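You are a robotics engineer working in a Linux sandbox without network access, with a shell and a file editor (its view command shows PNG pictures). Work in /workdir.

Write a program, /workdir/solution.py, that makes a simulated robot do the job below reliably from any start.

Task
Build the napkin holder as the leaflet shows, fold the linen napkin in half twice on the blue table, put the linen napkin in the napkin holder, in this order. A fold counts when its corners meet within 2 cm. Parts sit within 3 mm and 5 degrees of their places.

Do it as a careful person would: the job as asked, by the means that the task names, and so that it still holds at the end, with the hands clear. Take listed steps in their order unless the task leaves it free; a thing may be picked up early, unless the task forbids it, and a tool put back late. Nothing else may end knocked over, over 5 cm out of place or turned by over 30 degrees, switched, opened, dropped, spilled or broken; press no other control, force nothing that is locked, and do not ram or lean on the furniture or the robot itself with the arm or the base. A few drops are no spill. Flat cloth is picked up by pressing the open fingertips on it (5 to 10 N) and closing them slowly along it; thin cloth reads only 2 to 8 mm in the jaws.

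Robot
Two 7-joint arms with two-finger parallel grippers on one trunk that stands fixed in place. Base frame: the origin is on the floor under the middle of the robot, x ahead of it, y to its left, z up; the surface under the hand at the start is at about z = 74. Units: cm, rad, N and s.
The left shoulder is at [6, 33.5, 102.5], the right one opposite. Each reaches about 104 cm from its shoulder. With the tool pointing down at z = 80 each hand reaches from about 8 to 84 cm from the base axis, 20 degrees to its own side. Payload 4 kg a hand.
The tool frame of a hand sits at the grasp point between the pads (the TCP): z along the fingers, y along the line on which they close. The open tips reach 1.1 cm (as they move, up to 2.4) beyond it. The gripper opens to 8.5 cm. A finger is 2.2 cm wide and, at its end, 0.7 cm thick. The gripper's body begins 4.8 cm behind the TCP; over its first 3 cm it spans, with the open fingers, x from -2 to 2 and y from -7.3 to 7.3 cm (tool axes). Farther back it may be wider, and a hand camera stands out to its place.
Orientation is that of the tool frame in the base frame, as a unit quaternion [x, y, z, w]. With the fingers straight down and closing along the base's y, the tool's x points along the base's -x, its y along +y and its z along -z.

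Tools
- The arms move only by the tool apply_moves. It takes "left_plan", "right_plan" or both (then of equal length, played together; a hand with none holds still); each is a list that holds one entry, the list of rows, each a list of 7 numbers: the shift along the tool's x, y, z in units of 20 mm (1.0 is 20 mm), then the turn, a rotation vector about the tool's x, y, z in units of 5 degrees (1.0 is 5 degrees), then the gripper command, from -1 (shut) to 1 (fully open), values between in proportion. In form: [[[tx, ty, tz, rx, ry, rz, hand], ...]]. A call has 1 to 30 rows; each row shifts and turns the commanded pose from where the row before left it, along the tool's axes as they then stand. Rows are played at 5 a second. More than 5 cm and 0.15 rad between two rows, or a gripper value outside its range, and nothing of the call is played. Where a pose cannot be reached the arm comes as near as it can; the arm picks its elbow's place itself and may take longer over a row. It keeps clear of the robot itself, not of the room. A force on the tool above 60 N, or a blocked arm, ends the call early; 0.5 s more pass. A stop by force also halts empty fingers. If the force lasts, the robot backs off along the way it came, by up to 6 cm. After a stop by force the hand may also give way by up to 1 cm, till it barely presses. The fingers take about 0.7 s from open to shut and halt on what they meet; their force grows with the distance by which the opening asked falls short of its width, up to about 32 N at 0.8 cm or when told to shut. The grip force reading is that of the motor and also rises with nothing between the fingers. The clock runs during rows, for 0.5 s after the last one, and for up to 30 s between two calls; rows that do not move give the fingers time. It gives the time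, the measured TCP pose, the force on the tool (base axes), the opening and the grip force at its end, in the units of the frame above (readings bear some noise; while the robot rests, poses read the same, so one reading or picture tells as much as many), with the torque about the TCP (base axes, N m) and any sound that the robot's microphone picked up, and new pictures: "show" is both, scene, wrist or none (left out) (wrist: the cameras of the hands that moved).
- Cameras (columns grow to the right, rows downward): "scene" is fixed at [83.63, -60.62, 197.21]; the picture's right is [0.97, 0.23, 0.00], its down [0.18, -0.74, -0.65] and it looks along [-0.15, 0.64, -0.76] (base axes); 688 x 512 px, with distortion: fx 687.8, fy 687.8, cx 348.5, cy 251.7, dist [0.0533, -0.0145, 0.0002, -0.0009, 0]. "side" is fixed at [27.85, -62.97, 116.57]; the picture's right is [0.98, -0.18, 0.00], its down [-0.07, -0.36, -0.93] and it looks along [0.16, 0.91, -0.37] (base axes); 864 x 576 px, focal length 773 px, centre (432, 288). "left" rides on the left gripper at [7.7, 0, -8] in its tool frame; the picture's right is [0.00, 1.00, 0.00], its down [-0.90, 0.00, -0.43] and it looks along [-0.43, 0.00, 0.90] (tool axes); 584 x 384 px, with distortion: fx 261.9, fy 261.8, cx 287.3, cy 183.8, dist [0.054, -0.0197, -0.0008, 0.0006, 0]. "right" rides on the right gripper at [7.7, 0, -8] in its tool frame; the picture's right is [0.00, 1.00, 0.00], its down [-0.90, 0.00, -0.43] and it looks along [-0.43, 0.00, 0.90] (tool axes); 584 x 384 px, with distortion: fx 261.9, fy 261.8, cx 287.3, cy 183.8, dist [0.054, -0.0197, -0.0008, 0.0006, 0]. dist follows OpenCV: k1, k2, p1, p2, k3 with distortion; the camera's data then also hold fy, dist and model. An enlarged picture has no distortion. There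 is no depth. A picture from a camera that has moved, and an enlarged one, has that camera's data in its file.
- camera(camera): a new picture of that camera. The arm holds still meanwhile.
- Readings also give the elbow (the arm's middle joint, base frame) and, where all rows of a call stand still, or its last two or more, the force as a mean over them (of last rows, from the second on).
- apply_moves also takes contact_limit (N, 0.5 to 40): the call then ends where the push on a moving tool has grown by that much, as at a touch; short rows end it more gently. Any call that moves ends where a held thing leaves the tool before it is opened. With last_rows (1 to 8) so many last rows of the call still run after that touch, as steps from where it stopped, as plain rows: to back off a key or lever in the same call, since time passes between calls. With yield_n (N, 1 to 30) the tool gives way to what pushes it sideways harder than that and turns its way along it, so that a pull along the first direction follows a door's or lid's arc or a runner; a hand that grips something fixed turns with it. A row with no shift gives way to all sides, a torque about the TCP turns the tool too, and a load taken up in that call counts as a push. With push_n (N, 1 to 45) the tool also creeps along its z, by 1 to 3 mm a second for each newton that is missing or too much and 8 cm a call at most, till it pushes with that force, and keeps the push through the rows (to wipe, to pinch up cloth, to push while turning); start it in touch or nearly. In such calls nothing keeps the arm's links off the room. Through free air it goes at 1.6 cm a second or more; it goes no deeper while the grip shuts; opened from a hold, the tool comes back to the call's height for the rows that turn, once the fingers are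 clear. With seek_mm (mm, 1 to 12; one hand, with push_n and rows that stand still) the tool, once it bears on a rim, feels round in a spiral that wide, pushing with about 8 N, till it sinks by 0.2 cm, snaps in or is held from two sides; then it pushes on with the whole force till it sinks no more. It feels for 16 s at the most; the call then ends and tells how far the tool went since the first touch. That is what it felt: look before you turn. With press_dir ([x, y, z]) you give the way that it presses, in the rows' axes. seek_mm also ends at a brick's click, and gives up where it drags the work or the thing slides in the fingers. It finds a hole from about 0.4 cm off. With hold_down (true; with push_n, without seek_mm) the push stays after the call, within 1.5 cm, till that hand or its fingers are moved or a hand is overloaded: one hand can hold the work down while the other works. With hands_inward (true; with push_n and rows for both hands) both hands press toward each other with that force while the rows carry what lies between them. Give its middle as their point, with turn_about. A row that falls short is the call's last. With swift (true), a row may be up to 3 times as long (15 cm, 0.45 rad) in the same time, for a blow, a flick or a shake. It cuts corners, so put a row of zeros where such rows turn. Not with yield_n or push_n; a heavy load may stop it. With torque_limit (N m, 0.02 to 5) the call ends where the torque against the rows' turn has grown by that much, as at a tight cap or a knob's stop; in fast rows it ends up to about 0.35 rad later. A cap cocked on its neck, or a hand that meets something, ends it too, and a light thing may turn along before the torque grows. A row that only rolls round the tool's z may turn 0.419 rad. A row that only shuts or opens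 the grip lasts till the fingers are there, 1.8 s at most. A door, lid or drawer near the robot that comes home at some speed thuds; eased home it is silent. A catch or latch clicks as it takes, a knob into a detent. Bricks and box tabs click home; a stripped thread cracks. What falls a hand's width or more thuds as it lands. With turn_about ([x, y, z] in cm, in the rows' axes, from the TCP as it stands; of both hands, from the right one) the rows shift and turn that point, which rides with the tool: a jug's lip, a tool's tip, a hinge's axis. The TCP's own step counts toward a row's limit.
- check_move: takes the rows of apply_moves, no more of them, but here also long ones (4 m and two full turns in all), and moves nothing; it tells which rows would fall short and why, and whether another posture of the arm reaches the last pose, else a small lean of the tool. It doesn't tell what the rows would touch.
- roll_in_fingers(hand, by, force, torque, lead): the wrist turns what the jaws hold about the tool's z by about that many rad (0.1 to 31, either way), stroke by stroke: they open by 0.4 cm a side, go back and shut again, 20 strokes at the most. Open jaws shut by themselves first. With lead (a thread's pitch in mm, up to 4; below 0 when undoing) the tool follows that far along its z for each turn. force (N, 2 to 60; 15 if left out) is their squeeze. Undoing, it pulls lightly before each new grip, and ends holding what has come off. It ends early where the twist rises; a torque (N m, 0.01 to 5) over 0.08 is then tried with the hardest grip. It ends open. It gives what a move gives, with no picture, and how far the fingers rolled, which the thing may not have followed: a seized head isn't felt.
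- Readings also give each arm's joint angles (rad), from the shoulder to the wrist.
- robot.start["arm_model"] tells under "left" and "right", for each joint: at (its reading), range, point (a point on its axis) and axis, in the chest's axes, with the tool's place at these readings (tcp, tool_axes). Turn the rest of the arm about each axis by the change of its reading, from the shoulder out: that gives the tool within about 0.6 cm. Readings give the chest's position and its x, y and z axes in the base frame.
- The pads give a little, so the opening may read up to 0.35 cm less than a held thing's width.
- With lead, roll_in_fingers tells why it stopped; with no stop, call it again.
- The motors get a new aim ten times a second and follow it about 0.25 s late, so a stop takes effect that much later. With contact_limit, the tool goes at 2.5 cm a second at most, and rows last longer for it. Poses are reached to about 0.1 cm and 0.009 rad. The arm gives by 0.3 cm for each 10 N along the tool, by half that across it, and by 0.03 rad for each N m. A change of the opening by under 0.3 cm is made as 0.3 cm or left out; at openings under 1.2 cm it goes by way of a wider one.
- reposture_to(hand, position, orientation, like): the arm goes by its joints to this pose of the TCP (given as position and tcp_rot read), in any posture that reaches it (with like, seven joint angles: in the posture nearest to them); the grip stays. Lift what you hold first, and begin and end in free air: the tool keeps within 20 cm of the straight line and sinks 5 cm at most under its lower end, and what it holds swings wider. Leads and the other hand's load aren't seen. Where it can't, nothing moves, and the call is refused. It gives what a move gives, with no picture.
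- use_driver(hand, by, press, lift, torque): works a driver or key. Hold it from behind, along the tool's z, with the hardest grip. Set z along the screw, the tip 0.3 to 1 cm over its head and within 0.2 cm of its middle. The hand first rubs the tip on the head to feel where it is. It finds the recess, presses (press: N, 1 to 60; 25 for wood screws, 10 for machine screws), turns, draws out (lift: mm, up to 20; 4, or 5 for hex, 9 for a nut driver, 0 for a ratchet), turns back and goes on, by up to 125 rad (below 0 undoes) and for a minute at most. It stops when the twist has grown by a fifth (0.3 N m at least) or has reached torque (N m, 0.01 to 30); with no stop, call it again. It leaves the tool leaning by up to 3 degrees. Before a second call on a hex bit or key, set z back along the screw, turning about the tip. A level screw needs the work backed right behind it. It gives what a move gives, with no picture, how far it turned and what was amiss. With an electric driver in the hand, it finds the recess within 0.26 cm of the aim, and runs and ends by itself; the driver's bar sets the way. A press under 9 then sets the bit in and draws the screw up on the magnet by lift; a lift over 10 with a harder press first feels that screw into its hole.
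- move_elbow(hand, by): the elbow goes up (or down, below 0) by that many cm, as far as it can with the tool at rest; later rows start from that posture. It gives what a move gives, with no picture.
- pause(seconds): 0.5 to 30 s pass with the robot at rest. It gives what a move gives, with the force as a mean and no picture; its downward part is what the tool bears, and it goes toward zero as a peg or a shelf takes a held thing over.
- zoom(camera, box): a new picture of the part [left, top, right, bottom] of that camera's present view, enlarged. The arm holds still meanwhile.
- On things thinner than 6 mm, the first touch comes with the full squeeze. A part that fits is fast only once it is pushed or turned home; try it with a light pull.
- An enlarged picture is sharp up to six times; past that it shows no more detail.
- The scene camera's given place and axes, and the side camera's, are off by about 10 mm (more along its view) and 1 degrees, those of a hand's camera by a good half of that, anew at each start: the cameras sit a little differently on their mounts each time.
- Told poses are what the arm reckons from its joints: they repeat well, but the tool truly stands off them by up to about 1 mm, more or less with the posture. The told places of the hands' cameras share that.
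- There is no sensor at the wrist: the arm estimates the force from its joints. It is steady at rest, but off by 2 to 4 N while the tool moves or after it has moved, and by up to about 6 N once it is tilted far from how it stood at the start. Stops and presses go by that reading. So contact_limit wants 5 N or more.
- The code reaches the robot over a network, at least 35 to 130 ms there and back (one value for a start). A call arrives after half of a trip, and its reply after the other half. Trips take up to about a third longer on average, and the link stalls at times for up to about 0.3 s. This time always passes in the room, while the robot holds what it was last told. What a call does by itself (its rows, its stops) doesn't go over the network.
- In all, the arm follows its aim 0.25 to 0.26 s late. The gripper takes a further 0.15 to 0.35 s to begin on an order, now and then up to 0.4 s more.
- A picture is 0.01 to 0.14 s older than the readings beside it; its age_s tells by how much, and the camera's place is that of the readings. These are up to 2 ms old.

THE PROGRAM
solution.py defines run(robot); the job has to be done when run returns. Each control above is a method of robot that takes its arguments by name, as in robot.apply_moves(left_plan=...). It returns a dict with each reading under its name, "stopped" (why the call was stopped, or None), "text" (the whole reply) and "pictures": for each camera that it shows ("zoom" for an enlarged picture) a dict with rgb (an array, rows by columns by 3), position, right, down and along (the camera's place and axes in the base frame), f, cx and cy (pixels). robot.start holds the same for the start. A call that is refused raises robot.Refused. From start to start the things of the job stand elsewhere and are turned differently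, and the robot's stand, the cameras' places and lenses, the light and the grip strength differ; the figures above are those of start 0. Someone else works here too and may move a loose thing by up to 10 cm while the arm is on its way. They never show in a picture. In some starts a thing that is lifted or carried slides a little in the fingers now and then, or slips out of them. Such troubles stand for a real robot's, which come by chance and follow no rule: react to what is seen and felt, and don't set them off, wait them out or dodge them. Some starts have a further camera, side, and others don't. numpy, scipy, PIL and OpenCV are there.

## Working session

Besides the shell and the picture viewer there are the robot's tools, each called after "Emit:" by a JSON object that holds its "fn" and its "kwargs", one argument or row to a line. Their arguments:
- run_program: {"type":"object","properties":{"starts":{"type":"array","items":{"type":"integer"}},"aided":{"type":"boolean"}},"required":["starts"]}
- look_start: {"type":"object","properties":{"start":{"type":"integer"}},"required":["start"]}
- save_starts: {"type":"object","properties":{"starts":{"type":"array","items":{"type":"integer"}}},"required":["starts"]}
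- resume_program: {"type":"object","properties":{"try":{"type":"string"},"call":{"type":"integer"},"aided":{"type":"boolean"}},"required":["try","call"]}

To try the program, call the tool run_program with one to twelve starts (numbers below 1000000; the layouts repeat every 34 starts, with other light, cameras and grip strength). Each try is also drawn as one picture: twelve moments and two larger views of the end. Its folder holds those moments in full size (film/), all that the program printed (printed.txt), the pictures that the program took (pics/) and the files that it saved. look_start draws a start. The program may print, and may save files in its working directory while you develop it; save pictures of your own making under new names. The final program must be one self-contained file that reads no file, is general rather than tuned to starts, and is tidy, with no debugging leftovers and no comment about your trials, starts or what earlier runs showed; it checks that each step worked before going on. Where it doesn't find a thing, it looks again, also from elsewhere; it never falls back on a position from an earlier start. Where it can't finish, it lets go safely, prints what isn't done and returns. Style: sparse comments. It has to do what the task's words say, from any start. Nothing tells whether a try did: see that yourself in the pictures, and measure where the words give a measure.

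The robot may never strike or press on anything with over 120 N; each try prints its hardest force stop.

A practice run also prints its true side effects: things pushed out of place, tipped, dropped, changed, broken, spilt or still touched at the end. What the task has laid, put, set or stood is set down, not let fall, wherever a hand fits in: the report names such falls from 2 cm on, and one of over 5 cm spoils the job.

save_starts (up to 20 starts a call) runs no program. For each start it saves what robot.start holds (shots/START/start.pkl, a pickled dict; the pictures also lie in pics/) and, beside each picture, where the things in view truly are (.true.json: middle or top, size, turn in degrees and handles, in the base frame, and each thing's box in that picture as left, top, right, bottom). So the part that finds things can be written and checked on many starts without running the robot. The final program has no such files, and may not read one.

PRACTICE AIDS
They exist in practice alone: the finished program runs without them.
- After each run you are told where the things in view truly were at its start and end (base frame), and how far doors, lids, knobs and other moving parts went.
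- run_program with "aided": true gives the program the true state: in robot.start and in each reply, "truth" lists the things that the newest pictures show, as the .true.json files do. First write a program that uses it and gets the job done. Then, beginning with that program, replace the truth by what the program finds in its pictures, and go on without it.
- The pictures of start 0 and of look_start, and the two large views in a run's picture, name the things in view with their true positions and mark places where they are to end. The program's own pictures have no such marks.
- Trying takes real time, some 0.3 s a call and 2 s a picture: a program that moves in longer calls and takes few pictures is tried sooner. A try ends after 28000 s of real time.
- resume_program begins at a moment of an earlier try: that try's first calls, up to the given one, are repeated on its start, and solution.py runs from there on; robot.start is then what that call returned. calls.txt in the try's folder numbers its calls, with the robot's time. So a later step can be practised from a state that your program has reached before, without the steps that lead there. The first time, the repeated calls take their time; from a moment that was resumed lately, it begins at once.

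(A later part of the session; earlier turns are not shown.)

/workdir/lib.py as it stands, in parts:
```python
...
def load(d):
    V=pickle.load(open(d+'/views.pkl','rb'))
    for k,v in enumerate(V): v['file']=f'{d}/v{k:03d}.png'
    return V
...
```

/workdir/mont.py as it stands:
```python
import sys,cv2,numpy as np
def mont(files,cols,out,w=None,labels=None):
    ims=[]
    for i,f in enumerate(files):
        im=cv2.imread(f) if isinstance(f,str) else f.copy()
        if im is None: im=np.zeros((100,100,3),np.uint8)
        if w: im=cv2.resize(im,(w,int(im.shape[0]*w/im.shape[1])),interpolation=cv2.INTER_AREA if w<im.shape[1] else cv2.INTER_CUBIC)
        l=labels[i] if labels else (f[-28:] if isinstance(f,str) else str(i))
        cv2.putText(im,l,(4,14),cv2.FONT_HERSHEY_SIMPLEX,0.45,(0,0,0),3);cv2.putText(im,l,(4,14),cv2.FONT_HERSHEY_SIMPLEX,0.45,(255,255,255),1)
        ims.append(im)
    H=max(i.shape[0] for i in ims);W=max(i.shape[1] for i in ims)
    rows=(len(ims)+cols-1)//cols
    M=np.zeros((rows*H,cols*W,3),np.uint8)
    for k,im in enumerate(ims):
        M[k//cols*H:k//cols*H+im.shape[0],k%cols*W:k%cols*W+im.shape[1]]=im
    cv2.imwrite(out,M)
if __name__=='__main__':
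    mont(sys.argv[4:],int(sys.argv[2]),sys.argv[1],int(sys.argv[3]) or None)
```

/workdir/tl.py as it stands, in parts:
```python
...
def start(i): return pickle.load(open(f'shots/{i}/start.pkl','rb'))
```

```bash
cd /workdir; for s in 20 33 3 0; do echo "=== $s"; sed -n '/BUILT/,$p' runs/039_start$s/log.txt | cut -c1-260; done
```

```text
=== 20
BUILT 7 160 Fri Dec 25 13:38:52 2026
lane 28.002473831176758 34.50000000000005
[255s c164 v29] seen area 0.235 M [53.38 71.63] a -0.04 size 24.64 16.11 hidden 0 K [[58.5,69.6,74.3],[65.6,66.3,74.6],[62.7,72.4,78.8],[41.2,76.6,74.4]] pairs 6.8 7.8 max 26.5 top 80.1
[255s c164 v29] round 0
[269s c168 v29] pinched l [45.62 69.14 74.06] lean 0.00 F 7.4 w 0.68
[289s c180 v32] lowest [44.53 48.7  91.08] 0.04 K [[42.7,58.0,90.4],[52.2,53.4,87.4],[39.3,59.0,109.8],[45.0,51.7,118.6]] pairs 11.0 12.8 max 32.1 top 126.4
[295s c185 v34] got w 0.2 1.0 K [[42.4,58.0,90.4],[51.6,53.3,87.3],[39.3,59.3,109.9],[45.0,51.7,118.6]] pairs 10.8 12.9 max 32.0 top 126.4 tip [45.43 50.5  92.61]
[311s c191 v35] seen area 0.553 M [62.18 44.91] a -0.15 size 24.04 35.25 hidden 153 K [[61.6,27.1,74.1],[48.8,29.5,74.1],[53.3,64.4,74.1],[63.4,61.0,74.2]] pairs 10.7 13.0 max 38.2 top 78.7
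[322s c195 v35] pinched l [74.77 57.3  74.07] lean 0.10 F 8.2 w 1.0
[349s c204 v37] seen area 0.650 M [59.63 43.2 ] a 0.05 size 24.12 36.31 hidden 0 K [[61.6,25.9,74.1],[49.4,25.8,74.1],[47.5,61.0,74.1],[60.9,56.8,76.8]] pairs 12.2 14.3 max 37.8 top 77.5
[349s c204 v37] middles False -1.75 34.73 0.65 [67.06 25.92] [65.22 60.6 ]
[349s c204 v37] round 1
[365s c208 v37] pinched r [51.41 28.59 74.41] lean 0.24 F 8.6 w 0.32 l [49.48 59.66 73.97] lean 0.00 F 8.2 w 0.2
[388s c216 v39] seen area 1.001 M [55.28 44.07] a -0.01 size 36.00 36.07 hidden 24 K [[37.2,27.0,74.1],[71.2,27.1,76.0],[72.1,62.0,75.5],[37.9,61.8,74.1]] pairs 34.1 34.2 max 49.4 top 76.0
[388s c216 v39] middles True 0.47 35.47 1.001 [55.11 26.54] [55.69 62.  ]
[404s c220 v39] pinched r [55.37 29.23 74.43] lean 0.35 F 8.4 w 0.2 l [55.78 60.93 74.  ] lean 0.00 F 7.7 w 0.2
[411s c222 v40] hung w 0.2 0.2 K [[36.6,52.8,78.6],[36.9,52.0,79.5],[71.9,51.2,80.5],[71.3,53.6,79.7]] pairs 1.2 2.6 max 35.4 top 97.3
[416s c225 v42] in w 0.2 0.2 K [[36.6,45.9,74.1],[38.6,42.3,74.1],[71.7,42.9,74.1],[71.0,45.8,74.1]] pairs 3.0 4.1 max 35.2 top 77.3
[425s c229 v43] seen area 0.497 M [53.55 37.24] a -0.01 size 36.15 18.16 hidden 0 K [[36.6,46.0,74.1],[38.6,42.3,74.1],[71.7,42.9,74.1],[71.0,45.8,74.1]] pairs 3.0 4.2 max 35.2 top 75.5
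[443s c233 v43] pinched r [53.44 31.46 74.45] lean 0.36 F 9.4 w 0.32 l [53.76 44.57 74.07] lean 0.00 F 8.0 w 0.48
[446s c235 v44] hung w 0.48 0.28 K [[52.7,46.5,77.7],[53.9,44.5,78.2],[53.9,45.7,77.3],[56.1,46.9,78.6]] pairs 1.5 1.5 max 3.5 top 95.2
[450s c238 v46] in w 0.48 0.28 K [[51.3,47.1,74.3],[53.9,45.0,75.1],[54.5,46.6,74.1],[55.0,46.2,75.5]] pairs 1.5 1.7 max 4.0 top 77.4
[460s c242 v47] seen area 0.242 M [46.12 37.96] a -0.03 size 17.99 18.20 hidden 0 K [[51.3,47.1,74.3],[53.9,45.0,75.1],[54.5,46.6,74.1],[55.0,46.2,75.4]] pairs 1.4 1.7 max 4.0 top 76.9
[470s c246 v47] pinched r [41.52 32.59 74.41] lean 0.30 F 7.4 w 0.48 l [41.46 45.31 74.19] lean 0.00 F 8.2 w 0.48
[473s c248 v48] hung w 0.48 0.4 K [[45.5,47.5,84.4],[47.0,46.8,84.4],[46.3,47.5,84.1],[49.3,48.1,86.4]] pairs 0.9 1.0 max 4.3 top 101.5
[481s c252 v50] in w 0.48 0.4 K [[46.0,15.8,76.1],[46.5,15.6,76.5],[46.4,16.5,77.2],[48.4,17.5,75.9]] pairs 0.7 1.1 max 2.9 top 79.1
[486s c256 v52] end w 2.08 2.12 K [[46.0,15.8,76.1],[46.5,15.6,76.4],[46.4,16.5,77.1],[48.4,17.5,75.9]] pairs 0.6 1.1 max 2.9 top 78.4
DONE Fri Dec 25 13:51:31 2026
=== 33
BUILT 7 157 Fri Dec 25 13:38:53 2026
lane 23.645126342773438 34.50000000000005
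[244s c161 v29] seen area 0.283 M [55.35 70.9 ] a -0.08 size 23.60 20.86 hidden 0 K [[59.8,70.4,74.9],[65.8,66.8,75.0],[54.2,63.5,74.1],[45.7,81.2,74.3]] pairs 7.0 8.9 max 24.7 top 79.5
[244s c161 v29] round 0
[258s c165 v29] pinched l [45.67 75.38 74.06] lean 0.00 F 8.3 w 0.2
[277s c177 v32] lowest [50.08 45.21 88.57] 0.10 K [[46.4,59.7,92.6],[51.9,47.1,85.2],[39.7,45.5,103.7],[40.7,56.0,124.7]] pairs 15.6 19.2 max 42.0 top 126.6
[283s c182 v34] got w 0.2 0.16 K [[45.8,59.7,92.6],[52.4,48.0,85.2],[40.2,44.3,103.8],[40.7,55.9,124.7]] pairs 15.3 19.8 max 41.9 top 126.6 tip [51.19 46.86 90.15]
[301s c188 v35] seen area 0.545 M [63.32 45.04] a -0.76 size 28.86 32.98 hidden 106 K [[41.7,43.1,74.1],[65.3,22.9,74.1],[51.9,41.6,74.1],[63.6,62.9,75.4]] pairs 10.3 23.0 max 40.1 top 79.7
[319s c192 v35] pinched l [43.88 43.76 74.05] lean 0.00 F 7.5 w 0.24
[342s c201 v37] seen area 0.706 M [58.33 35.97] a 0.30 size 33.26 35.41 hidden 0 K [[67.7,57.4,74.4],[64.9,22.9,75.0],[48.1,32.8,74.1],[37.9,47.5,74.7]] pairs 17.9 19.5 max 36.5 top 76.4
[342s c201 v37] round 0
[353s c205 v37] pinched l [46.12 48.74 74.07] lean 0.00 F 7.9 w 0.2
[370s c217 v40] lowest [45.81 49.77 91.63] 0.03 K [[47.1,48.2,106.5],[46.8,60.2,84.8],[45.8,49.3,91.6],[43.2,50.9,121.8]] pairs 12.9 15.0 max 38.3 top 126.4
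[385s c222 v42] got w 0.2 0.2 K [[46.4,48.1,106.5],[46.8,59.9,84.8],[45.5,49.1,91.9],[43.9,49.5,121.8]] pairs 13.0 14.7 max 38.5 top 126.4 tip [46.7  51.58 93.22]
[404s c228 v43] seen area 0.691 M [56.56 41.68] a -0.12 size 31.90 32.69 hidden 92 K [[45.0,52.5,75.2],[39.1,28.4,74.1],[66.7,22.7,77.3],[68.7,47.1,76.4]] pairs 24.3 24.5 max 36.9 top 79.2
[418s c232 v43] pinched l [40.73 29.98 74.09] lean 0.00 F 7.8 w 0.2
[442s c241 v45] seen area 0.790 M [54.32 37.52] a 0.07 size 32.86 36.43 hidden 0 K [[36.9,54.4,74.9],[65.9,54.8,74.2],[68.8,22.1,77.4],[42.5,19.9,74.5]] pairs 26.6 29.0 max 45.5 top 77.4
[442s c241 v45] middles True -1.41 32.83 0.79 [59.7  22.85] [54.4  55.25]
[442s c241 v45] round 1
[452s c245 v45] pinched r [43.97 21.46 74.11] lean 0.00 F 7.7 w 0.2 l [38.82 53.47 74.08] lean 0.00 F 6.4 w 0.2
[475s c253 v47] seen area 0.997 M [55.08 40.02] a -0.00 size 35.92 35.99 hidden 0 K [[72.1,57.8,75.5],[37.7,57.8,74.1],[37.9,22.3,74.3],[71.2,22.8,75.5]] pairs 33.3 34.4 max 49.3 top 75.5
[475s c253 v47] middles True 0.26 35.4 0.997 [55.71 22.4 ] [55.51 57.8 ]
[491s c257 v47] pinched r [55.58 24.61 74.35] lean 0.25 F 8.1 w 0.32 l [55.49 56.77 74.05] lean 0.00 F 7.9 w 0.24
[499s c259 v48] hung w 0.2 0.2 K [[72.8,46.3,80.2],[72.7,47.0,80.1],[37.5,50.4,79.1],[38.3,46.1,80.4]] pairs 0.7 4.6 max 35.6 top 97.0
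[504s c262 v50] in w 0.2 0.2 K [[72.5,38.9,74.1],[72.6,41.7,74.1],[36.9,41.6,74.1],[37.3,38.6,74.1]] pairs 2.8 3.0 max 35.7 top 77.0
[514s c266 v51] seen area 0.518 M [54.85 32.95] a 0.01 size 36.14 18.52 hidden 0 K [[72.5,38.9,74.1],[72.6,41.6,74.1],[36.9,41.6,74.1],[37.3,38.6,74.1]] pairs 2.7 3.0 max 35.7 top 75.2
[531s c270 v51] pinched r [55.11 26.54 74.44] lean 0.30 F 8.9 w 0.52 l [54.97 40.53 74.14] lean 0.00 F 8.8 w 0.44
[533s c272 v52] hung w 0.2 0.28 K [[54.3,39.0,76.8],[54.1,40.5,78.5],[54.2,42.0,77.3],[55.4,39.8,77.3]] pairs 1.4 1.9 max 3.0 top 94.9
[538s c275 v54] in w 0.2 0.28 K [[55.3,40.7,74.6],[55.1,40.9,75.5],[54.1,42.5,74.3],[53.3,39.1,75.0]] pairs 0.9 2.2 max 3.6 top 77.0
[554s c279 v55] seen area 0.266 M [46.03 33.48] a -0.08 size 18.46 19.35 hidden 0 K [[55.4,40.6,74.5],[55.2,40.8,75.4],[54.1,42.5,74.3],[53.4,39.1,75.0]] pairs 0.9 2.3 max 3.5 top 76.0
[564s c283 v55] pinched r [40.79 27.73 74.54] lean 0.30 F 10.2 w 0.44 l [41.54 41.51 74.26] lean 0.00 F 9.5 w 0.28
[568s c285 v56] hung w 0.24 0.36 K [[47.8,40.4,84.1],[47.5,41.5,86.4],[48.7,43.4,86.5],[47.9,40.3,85.5]] pairs 1.4 1.6 max 3.9 top 101.8
[577s c289 v58] in w 0.24 0.36 K [[45.5,8.2,75.9],[47.5,10.2,76.2],[46.1,12.5,76.1],[45.3,11.3,75.9]] pairs 1.5 2.5 max 4.3 top 80.0
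[582s c293 v60] end w 1.84 2.12 K [[45.5,8.1,75.9],[47.4,10.2,76.2],[46.0,12.4,76.1],[45.3,11.3,75.9]] pairs 1.3 2.4 max 4.3 top 79.2
DONE Fri Dec 25 13:54:58 2026
=== 3
BUILT 7 153 Fri Dec 25 13:38:24 2026
lane 32.82048416137695 34.50000000000005
[223s c157 v29] seen area 0.224 M [49.65 82.12] a 0.04 size 22.70 17.15 hidden 0 K [[54.8,78.7,74.2],[61.4,77.3,74.4],[58.7,82.7,79.0],[38.1,86.2,74.3]] pairs 6.7 7.4 max 24.9 top 80.5
[223s c157 v29] round 0
[234s c161 v29] pinched l [46.41 88.   74.14] lean 0.00 F 7.5 w 0.2
[252s c173 v32] lowest [44.97 55.63 92.16] 0.00 K [[44.9,61.6,106.5],[44.8,55.7,91.6],[45.1,51.5,95.9],[44.5,48.7,118.9]] pairs 6.0 14.6 max 28.2 top 127.2
[272s c178 v34] got w 0.2 0.17 K [[45.4,62.0,106.6],[45.2,54.5,92.3],[44.0,53.1,95.9],[44.8,48.8,118.8]] pairs 4.0 14.0 max 27.1 top 127.2 tip [45.63 57.5  93.85]
[288s c184 v35] seen area 0.279 M [66.37 52.71] a 0.45 size 20.77 24.02 hidden 87 K [[52.5,57.5,74.1],[67.2,30.8,76.8],[71.6,35.1,75.4],[70.9,55.0,76.8]] pairs 6.3 18.8 max 30.6 top 80.1
[302s c188 v35] pinched l [54.93 57.49 74.11] lean 0.00 F 7.9 w 0.2
[325s c198 v38] seen area 0.856 M [54.29 43.79] a 0.09 size 32.94 35.78 hidden 48 K [[67.4,62.5,74.1],[69.0,28.2,75.4],[41.8,24.8,74.1],[36.7,60.0,74.2]] pairs 27.4 30.8 max 45.6 top 76.7
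[325s c198 v38] middles False -0.06 33.74 0.856 [59.34 28.26] [54.6  61.67]
[325s c198 v38] round 1
[341s c202 v38] pinched r [43.4  26.9  74.17] lean 0.04 F 7.4 w 0.2 l [38.71 59.04 74.1 ] lean 0.00 F 8.5 w 0.2
[362s c210 v40] seen area 0.918 M [53.67 48.99] a 0.06 size 32.95 36.32 hidden 0 K [[36.4,65.7,74.1],[38.7,30.2,74.1],[67.8,33.0,74.2],[67.3,67.8,74.6]] pairs 29.2 31.0 max 47.2 top 76.0
[362s c210 v40] middles True 0.06 35.34 0.918 [56.73 31.7 ] [54.23 66.95]
[377s c214 v40] pinched r [56.83 34.46 74.86] lean 0.63 F 9.4 w 0.2 l [54.45 66.04 74.13] lean 0.00 F 7.5 w 0.2
[385s c216 v41] hung w 0.2 0.2 K [[72.4,56.8,79.7],[36.9,56.2,79.1],[37.2,54.5,79.0],[72.4,56.4,79.8]] pairs 0.4 1.7 max 35.5 top 96.7
[390s c219 v43] in w 0.2 0.2 K [[72.3,50.9,74.1],[36.5,50.9,74.1],[36.6,47.9,74.1],[72.1,47.9,74.1]] pairs 3.0 3.0 max 35.8 top 77.1
[399s c223 v44] seen area 0.504 M [54.47 42.14] a 0.00 size 36.15 18.15 hidden 0 K [[72.3,50.9,74.1],[36.5,50.9,74.1],[36.6,47.9,74.1],[72.1,47.9,74.1]] pairs 3.0 3.0 max 35.8 top 74.8
[416s c227 v44] pinched r [54.63 36.61 74.84] lean 0.56 F 9.4 w 0.43 l [54.69 49.53 74.19] lean 0.00 F 8.3 w 0.49
[418s c229 v45] hung w 0.43 0.23 K [[55.3,50.1,77.1],[55.0,50.6,77.7],[55.1,48.9,77.1],[55.3,49.2,77.0]] pairs 0.4 0.8 max 1.8 top 95.0
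[422s c232 v47] in w 0.43 0.23 K [[55.5,50.3,74.1],[53.4,50.1,74.1],[53.9,47.1,74.2],[55.2,50.0,74.1]] pairs 0.4 1.8 max 3.6 top 77.3
[431s c236 v48] seen area 0.255 M [45.71 42.24] a -0.08 size 18.42 18.45 hidden 0 K [[55.5,50.3,74.1],[53.4,50.1,74.1],[53.9,47.1,74.2],[55.2,50.0,74.1]] pairs 0.4 1.8 max 3.6 top 76.9
[441s c240 v48] pinched r [40.48 36.9  74.55] lean 0.30 F 9.0 w 0.23 l [40.97 50.03 74.3 ] lean 0.00 F 7.3 w 0.72
[444s c242 v49] hung w 0.29 0.23 K [[46.7,51.1,85.5],[46.7,48.7,84.8],[46.9,46.8,84.9],[46.6,49.3,83.9]] pairs 1.1 1.9 max 4.3 top 102.3
[453s c246 v51] in w 0.29 0.23 K [[48.9,18.9,76.5],[47.8,16.0,76.1],[49.1,14.4,76.0],[47.9,16.8,76.5]] pairs 0.9 2.1 max 4.5 top 80.1
[458s c250 v53] end w 2.09 2.0 K [[48.9,19.0,76.5],[47.7,16.0,76.1],[49.1,14.4,76.0],[47.9,16.8,76.4]] pairs 0.9 2.1 max 4.6 top 78.6
DONE Fri Dec 25 13:51:23 2026
=== 0
BUILT 7 156 Fri Dec 25 13:39:05 2026
lane 24.500825881958008 34.50000000000005
[250s c160 v29] seen area 0.247 M [54.17 72.17] a -0.26 size 25.29 16.47 hidden 0 K [[57.9,68.5,74.6],[64.5,63.5,74.9],[65.4,71.6,77.6],[42.3,77.5,74.2]] pairs 8.3 8.6 max 26.3 top 79.9
[250s c160 v29] round 0
[265s c164 v29] pinched l [50.91 77.85 74.09] lean 0.00 F 8.4 w 0.21
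[280s c172 v31] lowest [44.17 55.07 93.32] 0.00 K [[43.1,55.2,110.2],[44.5,55.7,92.6],[50.3,47.2,100.2],[46.0,48.4,128.8]] pairs 12.8 14.7 max 37.0 top 134.2
[287s c177 v33] got w 0.21 0.21 K [[43.0,55.7,110.2],[44.1,55.3,92.5],[50.3,47.1,100.3],[46.0,48.4,128.8]] pairs 12.9 15.0 max 37.0 top 134.2 tip [44.87 56.89 94.96]
[305s c183 v34] seen area 0.309 M [62.7  44.31] a 0.08 size 20.02 28.92 hidden 146 K [[52.2,49.1,74.1],[66.8,23.4,75.9],[53.3,33.4,74.1],[73.0,52.5,75.6]] pairs 15.7 16.9 max 29.8 top 84.1
[319s c187 v34] pinched l [54.47 49.   74.09] lean 0.00 F 8.2 w 0.21
[343s c196 v36] seen area 0.092 M [45.95 -1.08] a 0.00 size 21.50 16.64 hidden 311 K [[45.6,2.2,77.6],[33.2,-16.4,98.8],[35.4,-19.0,81.5],[38.0,7.2,74.1]] pairs 9.7 17.6 max 34.5 top 105.6
[343s c196 v36] round 0
Traceback (most recent call last):
  File "solution.py", line 1334, in run
    f.work()
    ~~~~~~^^
  File "solution.py", line 1315, in work
    self.shake_out(outline)
    ~~~~~~~~~~~~~~^^^^^^^^^
  File "solution.py", line 1143, in shake_out
    tip = self.hang(outline)
  File "solution.py", line 1116, in hang
    raise Trouble("the napkin lies out of reach")
<run_path>.Trouble: the napkin lies out of reach

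DONE Fri Dec 25 13:44:47 2026
```

```bash
cd /workdir; for s in 13 15 16 19; do echo "=== $s"; sed -n '/BUILT/,$p' runs/039_start$s/log.txt | sed 's/ K \[\[.*pairs/ pairs/' | cut -c1-200; done
```

```text
=== 13
BUILT 7 170 Fri Dec 25 13:38:54 2026
lane 43.593013763427734 33.90000000000005
[262s c174 v34] seen area 0.252 M [53.   78.54] a -0.12 size 23.39 17.12 hidden 0 pairs 5.8 7.0 max 25.7 top 79.5
[262s c174 v34] round 0
[271s c178 v34] pinched l [45.79 77.76 74.05] lean 0.00 F 7.4 w 0.19
[286s c186 v36] lowest [52.19 48.63 93.1 ] 0.09 pairs 15.6 18.4 max 42.6 top 134.6
[297s c191 v38] got w 0.19 0.19 pairs 15.0 17.8 max 42.4 top 134.6 tip [53.29 50.37 94.65]
[315s c197 v39] seen area 0.519 M [65.39 66.54] a -0.72 size 27.79 34.81 hidden 93 pairs 8.2 27.5 max 45.8 top 80.5
[326s c201 v39] pinched l [45.9  63.29 74.06] lean 0.00 F 8.4 w 0.19
[350s c210 v41] seen area 0.671 M [55.71 56.58] a 0.08 size 32.38 33.41 hidden 0 pairs 13.5 26.3 max 41.5 top 77.4
[350s c210 v41] round 0
[360s c214 v41] pinched l [41.06 62.75 74.05] lean 0.00 F 9.6 w 0.19
[378s c226 v44] lowest [49.45 46.63 89.77] 0.22 pairs 9.4 12.0 max 37.1 top 126.4
[384s c231 v46] got w 0.19 0.16 pairs 8.4 12.1 max 36.7 top 126.4 tip [50.48 48.3  91.34]
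[402s c237 v47] seen area 0.486 M [63.67 63.56] a 0.77 size 34.71 25.74 hidden 93 pairs 11.9 14.8 max 39.0 top 79.4
[416s c241 v47] pinched l [45.26 61.27 74.09] lean 0.00 F 7.9 w 0.19
[443s c250 v49] seen area 0.527 M [59.57 54.02] a 0.35 size 32.64 32.59 hidden 24 pairs 11.4 21.3 max 32.0 top 77.7
[443s c250 v49] round 0
[454s c254 v49] pinched l [47.68 65.28 74.05] lean 0.00 F 7.6 w 0.19
[477s c269 v53] lowest [45.27 48.81 92.05] 0.07 pairs 12.4 14.1 max 37.6 top 126.4
[493s c274 v55] got w 0.19 0.16 pairs 11.4 14.3 max 37.6 top 126.4 tip [46.2  50.53 93.66]
[510s c280 v56] seen area 0.821 M [58.15 63.91] a -0.35 size 33.93 35.69 hidden 93 pairs 27.9 32.2 max 46.7 top 78.4
[524s c284 v56] pinched l [38.69 54.8  74.08] lean 0.00 F 7.8 w 0.19
[550s c293 v58] seen area 0.850 M [54.16 59.41] a 0.05 size 32.85 36.14 hidden 0 pairs 26.3 29.9 max 45.3 top 76.1
[550s c293 v58] middles True -0.54 33.09 0.85 [58.92 44.6 ] [54.99 77.45]
[550s c293 v58] round 1
[567s c297 v58] pinched r [42.76 45.25 74.63] lean 0.66 F 9.2 w 0.19 l [39.07 75.61 74.05] lean 0.00 F 7.5 w 0.19
[589s c305 v60] seen area 0.967 M [53.57 59.74] a -0.03 size 35.20 36.13 hidden 0 pairs 33.6 33.9 max 49.1 top 75.8
[589s c305 v60] middles True 0.97 35.14 0.967 [53.41 42.5 ] [55.02 77.6 ]
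[589s c305 v60] round 2
   TEXT right hand out of reach, approached as far as the arm can: row 14 (row 14: joint 7 at its end (1 is at the shoulder); short by 2.1 cm and 0.035 rad)
[594s c306 v60] mishap the hands did not reach the napkin
   TEXT right hand out of reach, approached as far as the arm can: row 1 (row 1: joint 7 at its end (1 is at the shoulder); short by 0.6 cm and 0.0 rad)
Traceback (most recent call last):
  File "solution.py", line 1334, in run
    f.work()
    ~~~~~~^^
  File "solution.py", line 1320, in work
    raise Trouble("the napkin could not be folded")
<run_path>.Trouble: the napkin could not be folded

DONE Fri Dec 25 13:55:08 2026
=== 15
BUILT 7 157 Fri Dec 25 13:39:48 2026
lane 43.87753677368164 34.50000000000005
[262s c161 v29] seen area 0.223 M [53.86 77.46] a -0.43 size 24.62 16.06 hidden 0 pairs 7.5 8.7 max 24.6 top 80.5
[262s c161 v29] round 0
[276s c165 v29] pinched l [49.23 82.29 74.09] lean 0.00 F 7.9 w 0.16
[296s c177 v32] lowest [44.89 43.37 94.38] 0.03 pairs 6.6 9.7 max 23.7 top 125.8
[314s c182 v34] got w 0.16 0.28 pairs 6.8 9.1 max 23.6 top 125.8 tip [45.78 45.19 96.  ]
[334s c188 v35] seen area 0.547 M [59.05 59.95] a -0.09 size 24.66 35.13 hidden 110 pairs 9.6 22.9 max 36.4 top 79.5
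[349s c192 v35] pinched l [69.56 73.48 74.17] lean 0.20 F 9.0 w 0.28
[375s c201 v37] seen area 0.569 M [61.95 59.48] a -0.17 size 28.98 33.92 hidden 66 pairs 7.7 22.9 max 28.9 top 77.3
[375s c201 v37] round 0
[386s c205 v37] pinched l [53.63 46.72 73.98] lean 0.00 F 7.4 w 0.2
[401s c213 v39] lowest [41.33 53.49 92.68] 0.03 pairs 10.8 11.9 max 40.5 top 134.7
[416s c218 v41] got w 0.2 0.16 pairs 11.1 11.6 max 40.5 top 134.7 tip [42.07 55.34 94.19]
[433s c224 v42] seen area 0.376 M [63.85 63.52] a 0.57 size 31.47 25.12 hidden 98 pairs 8.6 23.7 max 33.8 top 80.1
[443s c228 v42] pinched l [71.84 81.07 74.26] lean 0.32 F 7.4 w 0.2
[466s c236 v44] seen area 0.489 M [60.4  60.32] a 0.01 size 24.89 41.53 hidden 37 pairs 8.6 24.0 max 41.6 top 78.6
[466s c236 v44] round 0
[478s c240 v44] pinched l [68.22 46.41 74.  ] lean 0.00 F 7.9 w 0.24
[493s c248 v46] lowest [45.44 50.1  93.64] 0.23 pairs 7.7 18.1 max 41.5 top 135.6
[508s c253 v48] got w 0.24 0.16 pairs 7.7 17.9 max 41.2 top 135.6 tip [46.37 51.83 95.26]
[528s c259 v49] seen area 0.236 M [63.78 71.04] a -0.11 size 16.73 31.57 hidden 41 pairs 7.7 18.8 max 40.6 top 79.3
[541s c263 v49] pinched l [57.1  67.5  74.02] lean 0.00 F 7.9 w 0.2
[566s c272 v51] seen area 0.741 M [57.22 58.8 ] a -0.03 size 33.81 34.39 hidden 31 pairs 24.4 26.1 max 45.5 top 77.3
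[566s c272 v51] middles True -2.68 29.93 0.741 [63.72 45.51] [58.89 75.05]
[566s c272 v51] round 1
   TEXT right hand out of reach, approached as far as the arm can: row 11 (row 11: joint 7 at its end (1 is at the shoulder); short by 3.2 cm and 0.07 rad)
[571s c273 v51] mishap the hands did not reach the napkin
[579s c280 v53] seen area 0.739 M [57.29 58.81] a -0.02 size 33.68 34.55 hidden 32 pairs 24.4 26.1 max 45.5 top 77.3
[579s c280 v53] middles True -2.68 29.95 0.739 [63.7 45.5] [58.82 75.05]
[579s c280 v53] round 2
   TEXT right hand out of reach, approached as far as the arm can: row 11 (row 11: joint 7 at its end (1 is at the shoulder); short by 4.0 cm and 0.087 rad)
[583s c281 v53] mishap the hands did not reach the napkin
Traceback (most recent call last):
  File "solution.py", line 1334, in run
    f.work()
    ~~~~~~^^
  File "solution.py", line 1320, in work
    raise Trouble("the napkin could not be folded")
<run_path>.Trouble: the napkin could not be folded

DONE Fri Dec 25 13:55:30 2026
=== 16
BUILT 7 151 Fri Dec 25 13:38:54 2026
lane 30.112119674682617 29.400000000000038
[245s c155 v29] seen area 0.283 M [48.92 72.52] a 0.07 size 23.41 19.12 hidden 0 pairs 6.6 7.1 max 25.7 top 79.5
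[245s c155 v29] round 0
[257s c159 v29] pinched l [43.48 80.1  74.07] lean 0.00 F 7.9 w 0.19
   TEXT left hand out of reach, approached as far as the arm can: row 2 (row 2: joint 6 at its end (1 is at the shoulder); short by 0.9 cm and 0.052 rad)
[270s c165 v30] mishap the napkin was not carried as planned
[290s c174 v32] seen area 0.201 M [43.56 57.17] a -0.02 size 18.01 17.89 hidden 0 pairs 6.7 6.8 max 12.7 top 79.5
[290s c174 v32] round 0
[304s c178 v32] pinched l [50.85 58.   74.28] lean 0.00 F 7.9 w 0.29
   TEXT left hand out of reach, approached as far as the arm can: row 2 (row 2: joint 6 at its end (1 is at the shoulder); short by 0.7 cm and 0.035 rad)
[318s c184 v33] mishap the napkin was not carried as planned
[339s c193 v35] seen area 0.156 M [42.54 57.55] a -0.46 size 20.21 13.27 hidden 0 pairs 2.2 3.4 max 13.7 top 81.5
[339s c193 v35] round 0
[349s c197 v35] pinched l [41.54 63.62 74.16] lean 0.00 F 9.1 w 0.24
   TEXT left hand out of reach, approached as far as the arm can: row 2 (row 2: joint 6 at its end (1 is at the shoulder); short by 1.5 cm and 0.07 rad)
[362s c203 v36] mishap the napkin was not carried as planned
[382s c212 v38] seen area 0.194 M [47.02 53.15] a 0.15 size 17.44 20.42 hidden 0 pairs 4.4 5.8 max 11.0 top 79.1
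[382s c212 v38] round 0
[394s c216 v38] pinched l [42.34 45.81 74.07] lean 0.00 F 8.1 w 0.19
[411s c224 v40] lowest [45.77 59.44 88.71] 0.03 pairs 14.0 18.2 max 45.4 top 134.4
[424s c229 v42] got w 0.19 0.16 pairs 14.7 18.0 max 45.9 top 134.4 tip [46.72 61.18 90.11]
[442s c235 v43] seen area 0.452 M [55.05 55.21] a 0.01 size 26.75 33.30 hidden 114 pairs 17.7 24.9 max 46.2 top 78.8
[457s c239 v43] pinched l [43.87 56.03 74.06] lean 0.00 F 7.7 w 0.19
[479s c247 v45] seen area 0.793 M [49.37 47.37] a -0.00 size 32.59 35.58 hidden 0 pairs 21.1 29.6 max 44.0 top 76.2
[479s c247 v45] middles True -1.74 32.1 0.793 [56.48 33.5 ] [51.14 65.15]
[479s c247 v45] round 1
[495s c251 v45] pinched r [40.91 32.64 74.15] lean 0.14 F 7.4 w 0.19 l [35.29 63.53 74.05] lean 0.00 F 7.4 w 0.24
Traceback (most recent call last):
  File "solution.py", line 1334, in run
    f.work()
    ~~~~~~^^
  File "solution.py", line 1320, in work
    raise Trouble("the napkin could not be folded")
<run_path>.Trouble: the napkin could not be folded

DONE Fri Dec 25 13:52:24 2026
=== 19
BUILT 7 156 Fri Dec 25 13:38:49 2026
lane 33.71327209472656 29.400000000000038
[256s c160 v29] seen area 0.216 M [47.07 80.09] a -0.41 size 24.98 15.66 hidden 0 pairs 6.9 8.1 max 25.0 top 80.5
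[256s c160 v29] round 0
[272s c164 v29] pinched l [41.47 77.46 74.04] lean 0.00 F 7.9 w 0.57
   TEXT left hand out of reach, approached as far as the arm can: row 2 (row 2: joint 6 at its end (1 is at the shoulder); short by 0.7 cm and 0.035 rad)
[285s c170 v30] mishap the napkin was not carried as planned
[305s c179 v32] seen area 0.167 M [44.94 61.52] a -0.18 size 23.64 13.90 hidden 0 pairs 4.8 5.8 max 10.1 top 81.0
[305s c179 v32] round 0
[316s c183 v32] pinched l [39.18 62.93 74.11] lean 0.00 F 8.4 w 0.88
   TEXT left hand out of reach, approached as far as the arm can: row 2 (row 2: joint 6 at its end (1 is at the shoulder); short by 0.7 cm and 0.035 rad)
[330s c189 v33] mishap the napkin was not carried as planned
[350s c198 v35] seen area 0.206 M [41.17 61.36] a 0.64 size 17.20 18.91 hidden 0 pairs 6.7 7.7 max 12.2 top 80.3
[350s c198 v35] round 0
[359s c202 v35] pinched l [47.09 55.97 74.07] lean 0.00 F 7.7 w 0.21
   TEXT left hand out of reach, approached as far as the arm can: row 2 (row 2: joint 6 at its end (1 is at the shoulder); short by 1.0 cm and 0.052 rad)
[375s c211 v37] mishap the napkin was not carried as planned
[395s c220 v39] seen area 0.167 M [40.61 59.83] a -0.39 size 21.01 13.32 hidden 14 pairs 2.3 3.3 max 10.5 top 81.0
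[395s c220 v39] round 0
[406s c224 v39] pinched l [40.14 65.66 74.07] lean 0.00 F 8.8 w 0.21
   TEXT left hand out of reach, approached as far as the arm can: row 2 (row 2: joint 6 at its end (1 is at the shoulder); short by 0.9 cm and 0.052 rad)
[419s c230 v40] mishap the napkin was not carried as planned
[439s c239 v42] seen area 0.201 M [44.18 55.79] a -0.31 size 22.04 19.13 hidden 0 pairs 9.5 10.8 max 22.1 top 80.4
[439s c239 v42] round 0
[449s c243 v42] pinched l [51.51 56.01 74.22] lean 0.00 F 7.6 w 0.63
   TEXT left hand out of reach, approached as far as the arm can: row 2 (row 2: joint 6 at its end (1 is at the shoulder); short by 1.5 cm and 0.07 rad)
[461s c249 v43] mishap the napkin was not carried as planned
Traceback (most recent call last):
  File "solution.py", line 1334, in run
    f.work()
    ~~~~~~^^
  File "solution.py", line 1320, in work
    raise Trouble("the napkin could not be folded")
<run_path>.Trouble: the napkin could not be folded

DONE Fri Dec 25 13:49:48 2026
```

```bash
cd /workdir; ls runs/028_start0 | head -30; cut -c1-230 runs/028_start0/log.txt | tail -22
```

```text
calls.txt
film
film.png
log.txt
pics
printed.txt
solution.py
v000.png
v001.png
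v002.png
v003.png
v004.png
v005.png
v006.png
v007.png
v008.png
views.pkl
  pinch right [56.1  26.85] lean 0.34 F 0.1 0.4 7.0 8.3 z -0.02 -0.03 0.12 w=0.44 gf=4.1 t=397.7
  pinch left [56.39 60.45] lean 0.00 F 1.1 3.3 8.8 8.7 z 0.13 0.11 0.25 w=0.23 gf=3.9 t=411.2
[411s c13 v-1] pinched nap=[[40.6, 62.0, 74.1], [40.0, 26.5, 74.1], [72.1, 26.3, 74.8], [71.3, 61.7, 75.8]] open=0.91 top=75.9
calls 13
32.59782502822482
[415s c15 v-1] lifted nap=[[57.1, 61.9, 80.9], [55.7, 26.9, 80.6], [58.0, 26.8, 80.8], [58.5, 61.7, 81.3]] open=0.1 top=98.3
calls 17
[422s c19 v1] turned nap=[[70.5, 55.9, 80.4], [35.6, 57.9, 80.7], [35.5, 55.7, 79.9], [70.4, 54.8, 80.4]] open=0.1 top=97.3
[427s c23 v3] laid nap=[[71.0, 42.4, 74.1], [35.7, 43.1, 74.5], [35.0, 42.1, 74.3], [70.8, 42.5, 74.1]] open=0.49 top=76.7
calls 25
[434s c28 v5] up nap=[[71.0, 42.4, 74.1], [35.7, 43.1, 74.5], [35.1, 42.1, 74.4], [70.8, 42.5, 74.1]] open=0.51 top=75.4
calls 30
calls 33
```

```bash
cd /workdir; grep -n "def run" runs/028_start0/solution.py; sed -n '/^def run/,$p' runs/028_start0/solution.py | cut -c1-220; for s in 25 27 8 9; do echo "=== $s"; grep -E "TEXT|mishap|Trouble|lane|TROUBLE|BUILT" runs/039_start$s/log.txt | cut -c1-170 | uniq -c -w 40| head -12; done
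```

```text
935:def run(robot):
939:    def run_(ws,step): rig.move({L:[w[0] for w in ws],Rt:[w[1] for w in ws]},step=step)
def run(robot):
    rig = Rig(robot); L = rig.left; Rt = rig.right
    near=34.5; y0=27; L.width=Rt.width=4
    K=lambda t=None: KK(rig,t)
    def run_(ws,step): rig.move({L:[w[0] for w in ws],Rt:[w[1] for w in ws]},step=step)
    k=K()
    A,B=k[1,:2],k[0,:2]; u=unit(B-A); n=-perp(u)
    pinch(Rt,A+n*17.7+u*0.6,angle_of(n)-H,3.8,8,high=84,tilt=side_lean(Rt,A+n*17.7,u))
    k=K(); B=k[0,:2]
    pinch(L,B+n*17.7-u*0.7,angle_of(n)-H,3.8,8,high=84)
    K('pinched'); log('calls',rig.calls)
    if min(L.opening,Rt.opening)<0.05: return
    Ln=dist(tip_of(L),tip_of(Rt))+0.2; log(Ln); r=tip_of(Rt)[:2]; a0=angle_of(u)
    def hold(c,a,h,back,sr=0.3,sl=0.0):
        u=heading(a); d=-perp(u)
        return lpose(L,at(np.array(c)+u*Ln,74+h),a-2*H,-d*back-u*sl), lpose(Rt,at(c,74+h),a-2*H,-d*back+u*sr)
    run_([hold(r,a0,8,0),hold(r,a0,23,0)],2); K('lifted'); L.look(); Rt.look(); log('calls',rig.calls)
    x0=near+2.5; y1=27
    run_([hold((near+8,y1+14),0.8,24,0.1),hold((x0,y1+30),0,22,0.3,sl=-0.2)],3); K('turned'); L.look(); Rt.look()
    run_([hold((x0,y1+27),0,18,0.3,sl=-0.2),hold((x0,y1+18),0,14,0.3,sl=-0.2),hold((x0,y1+8),0,6,0.3,sl=-0.2),hold((x0,y1),0,1.6,0.3,sl=-0.2)],2); K('laid'); L.look(); Rt.look(); log('calls',rig.calls)
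    d=np.array([0,-1.0,0])
    rig.play({a:[(a.p+d*s,a.R,w) for s,w in ((0,0.5),(0,1.0),(0.2,1.4),(0.5,1.8),(0.8,2),(1.0,2))] for a in (L,Rt)})
    rig.move({a:[(a.p+d*2+UP*1.5,None),(a.p+d*3+UP*12,None)] for a in (L,Rt)},step=1.5); K('up'); L.look(); Rt.look(); log('calls',rig.calls)
    Rt.go((36,0,105),down(-2.2))
    L.go(*aim((near+20,y1+9),-H,0.0,38),width=8.5); L.look(); log('calls',rig.calls)
=== 25
      1 BUILT 7 161 Fri Dec 25 13:39:18 2026
      1 lane 26.427080154418945 34.50000000000005
      1 [578s c307 v58] mishap the napkin was not carried as planned
      1     raise Trouble("the napkin could not be folded")
      1 <run_path>.Trouble: the napkin could not be folded
=== 27
      1 TROUBLE the holder is not complete
      1 BUILT 5 171 Fri Dec 25 13:39:02 2026
      1 lane 34.62769317626953 24.300000000000026
      1    TEXT left hand out of reach, approached as far as the arm can: row 9 (row 9: joint 6 at its end (1 is at the shoulder); short by 2.8 cm and 0.017 rad)
      1 [318s c194 v47] mishap the napkin was not carried as planned
      1    TEXT left hand out of reach, approached as far as the arm can: row 7 (row 7: joint 6 at its end (1 is at the shoulder); short by 2.5 cm and 0.017 rad)
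      1 [412s c242 v58] mishap no second corner lies open
      1    TEXT left hand out of reach, approached as far as the arm can: row 7 (row 7: joint 6 at its end (1 is at the shoulder); short by 2.4 cm and 0.017 rad)
      1 [478s c270 v64] mishap the napkin was not carried as planned
      1    TEXT left hand out of reach, approached as far as the arm can: row 11 (row 11: joint 6 at its end (1 is at the shoulder); short by 1.2 cm and 0.017 rad)
=== 8
      1 TROUBLE the holder is not complete
      1 BUILT 6 173 Fri Dec 25 13:39:23 2026
      1 lane 34.26190185546875 29.400000000000038
      1 [368s c216 v50] mishap a pinch came up empty
      1    TEXT left hand out of reach, approached as far as the arm can: row 2 (row 2: joint 6 at its end (1 is at the shoulder); short by 1.0 cm and 0.052 rad)
      1 [395s c233 v53] mishap the napkin was not carried as planned
      1    TEXT left hand out of reach, approached as far as the arm can: row 2 (row 2: joint 6 at its end (1 is at the shoulder); short by 0.7 cm and 0.035 rad)
      1 [438s c252 v56] mishap the napkin was not carried as planned
      1    TEXT left hand out of reach, approached as far as the arm can: row 2 (row 2: joint 6 at its end (1 is at the shoulder); short by 1.5 cm and 0.07 rad)
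      1 [480s c271 v59] mishap the napkin was not carried as planned
      1     raise Trouble("the napkin could not be folded")
      1 <run_path>.Trouble: the napkin could not be folded
=== 9
      1    TEXT right hand out of reach, approached as far as the arm can: row 4 (row 4: joint 4 at its end (1 is at the shoulder); short by 0.7 cm and 0.0 rad)
      1 TROUBLE the holder is not complete
      1 BUILT 2 101 Fri Dec 25 13:36:45 2026
      1 lane 32.24214172363281 34.50000000000005
      1 [289s c155 v45] mishap the napkin was not carried as planned
      1 [309s c166 v47] mishap a pinch came up empty
      1 [332s c177 v49] mishap a pinch came up empty
      1 [415s c223 v60] mishap the hands did not reach the napkin
      1     raise Trouble("the napkin could not be folded")
      1 <run_path>.Trouble: the napkin could not be folded
```

```bash
cd /workdir; python3 mont.py v/a.jpg 2 584 runs/039_start3/v042.png runs/039_start3/v043.png runs/039_start3/v044.png runs/039_start3/v041.png; python3 - <<'E'
import pickle
d=pickle.load(open('shots/0/start.pkl','rb'))
for j in d['arm_model']['left']['joints'] if 'joints' in d['arm_model']['left'] else [d['arm_model']['left']]: print(j)
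print(d['arm_model']['right'])
print([k for k in d])
E
```

```text
{'at': [-0.01868, 0.14364, 0.36442, 1.56434, -0.05201, 1.44251, -2.75378], 'range': [[-3.05433, 3.05433], [-2.19911, 2.19911], [-3.05433, 3.05433], [0.03491, 2.53073], [-3.05433, 3.05433], [-2.04204, 2.04204], [-3.05433, 3.05433]], 'point': [[6.0, 33.0, -12.84], [5.99, 33.54, 0.0], [8.99, 34.23, 20.82], [12.23, 33.7, 41.61], [31.62, 40.89, 38.92], [41.36, 44.83, 37.57], [41.38, 44.81, 20.83]], 'axis': [[0.0, 0.0, -1.0], [-0.0187, 0.9998, 0.0], [0.1431, 0.0027, 0.9897], [-0.37, 0.9276, 0.051], [0.9188, 0.3735, -0.1274], [-0.3767, 0.9263, -0.0006], [0.0008, -0.0003, -1.0]], 'slides': [False, False, False, False, False, False, False], 'tcp': [41.39, 44.8, 6.62], 'tool_axes': [[-1.0, 0.0016, -0.0008], [0.0016, 1.0, -0.0003], [0.0008, -0.0003, -1.0]]}
{'at': [0.86359, 0.35727, 0.08308, 1.32156, -0.03002, 1.46625, 2.35829], 'range': [[-3.05433, 3.05433], [-2.19911, 2.19911], [-3.05433, 3.05433], [0.03491, 2.53073], [-3.05433, 3.05433], [-2.04204, 2.04204], [-3.05433, 3.05433]], 'point': [[6.0, -33.0, -12.84], [6.41, -33.35, 0.0], [11.67, -28.17, 19.71], [16.0, -22.13, 39.4], [30.25, -7.07, 37.16], [37.7, 0.37, 36.03], [37.65, 0.37, 19.28]], 'axis': [[0.0, 0.0, 1.0], [-0.7602, 0.6497, 0.0], [-0.2272, -0.2658, -0.9369], [-0.7071, 0.7065, -0.029], [-0.705, -0.7011, 0.1067], [-0.7051, 0.7091, 0.0008], [0.0022, 0.0011, 1.0]], 'slides': [False, False, False, False, False, False, False], 'tcp': [37.62, 0.35, 5.08], 'tool_axes': [[-1.0, 0.0007, 0.0022], [0.0007, 1.0, -0.0011], [-0.0022, -0.0011, -1.0]]}
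['stopped', 'text', 't', 'left_position', 'left_tcp_rot', 'left_ft_force', 'left_wrist_torque', 'left_gripper_width', 'left_grip_force', 'left_joint angles', 'left_elbow', 'right_position', 'right_tcp_rot', 'right_ft_force', 'right_wrist_torque', 'right_gripper_width', 'right_grip_force', 'right_joint angles', 'right_elbow', 'chest position', 'chest axes', 'pictures', 'arm_model']
```

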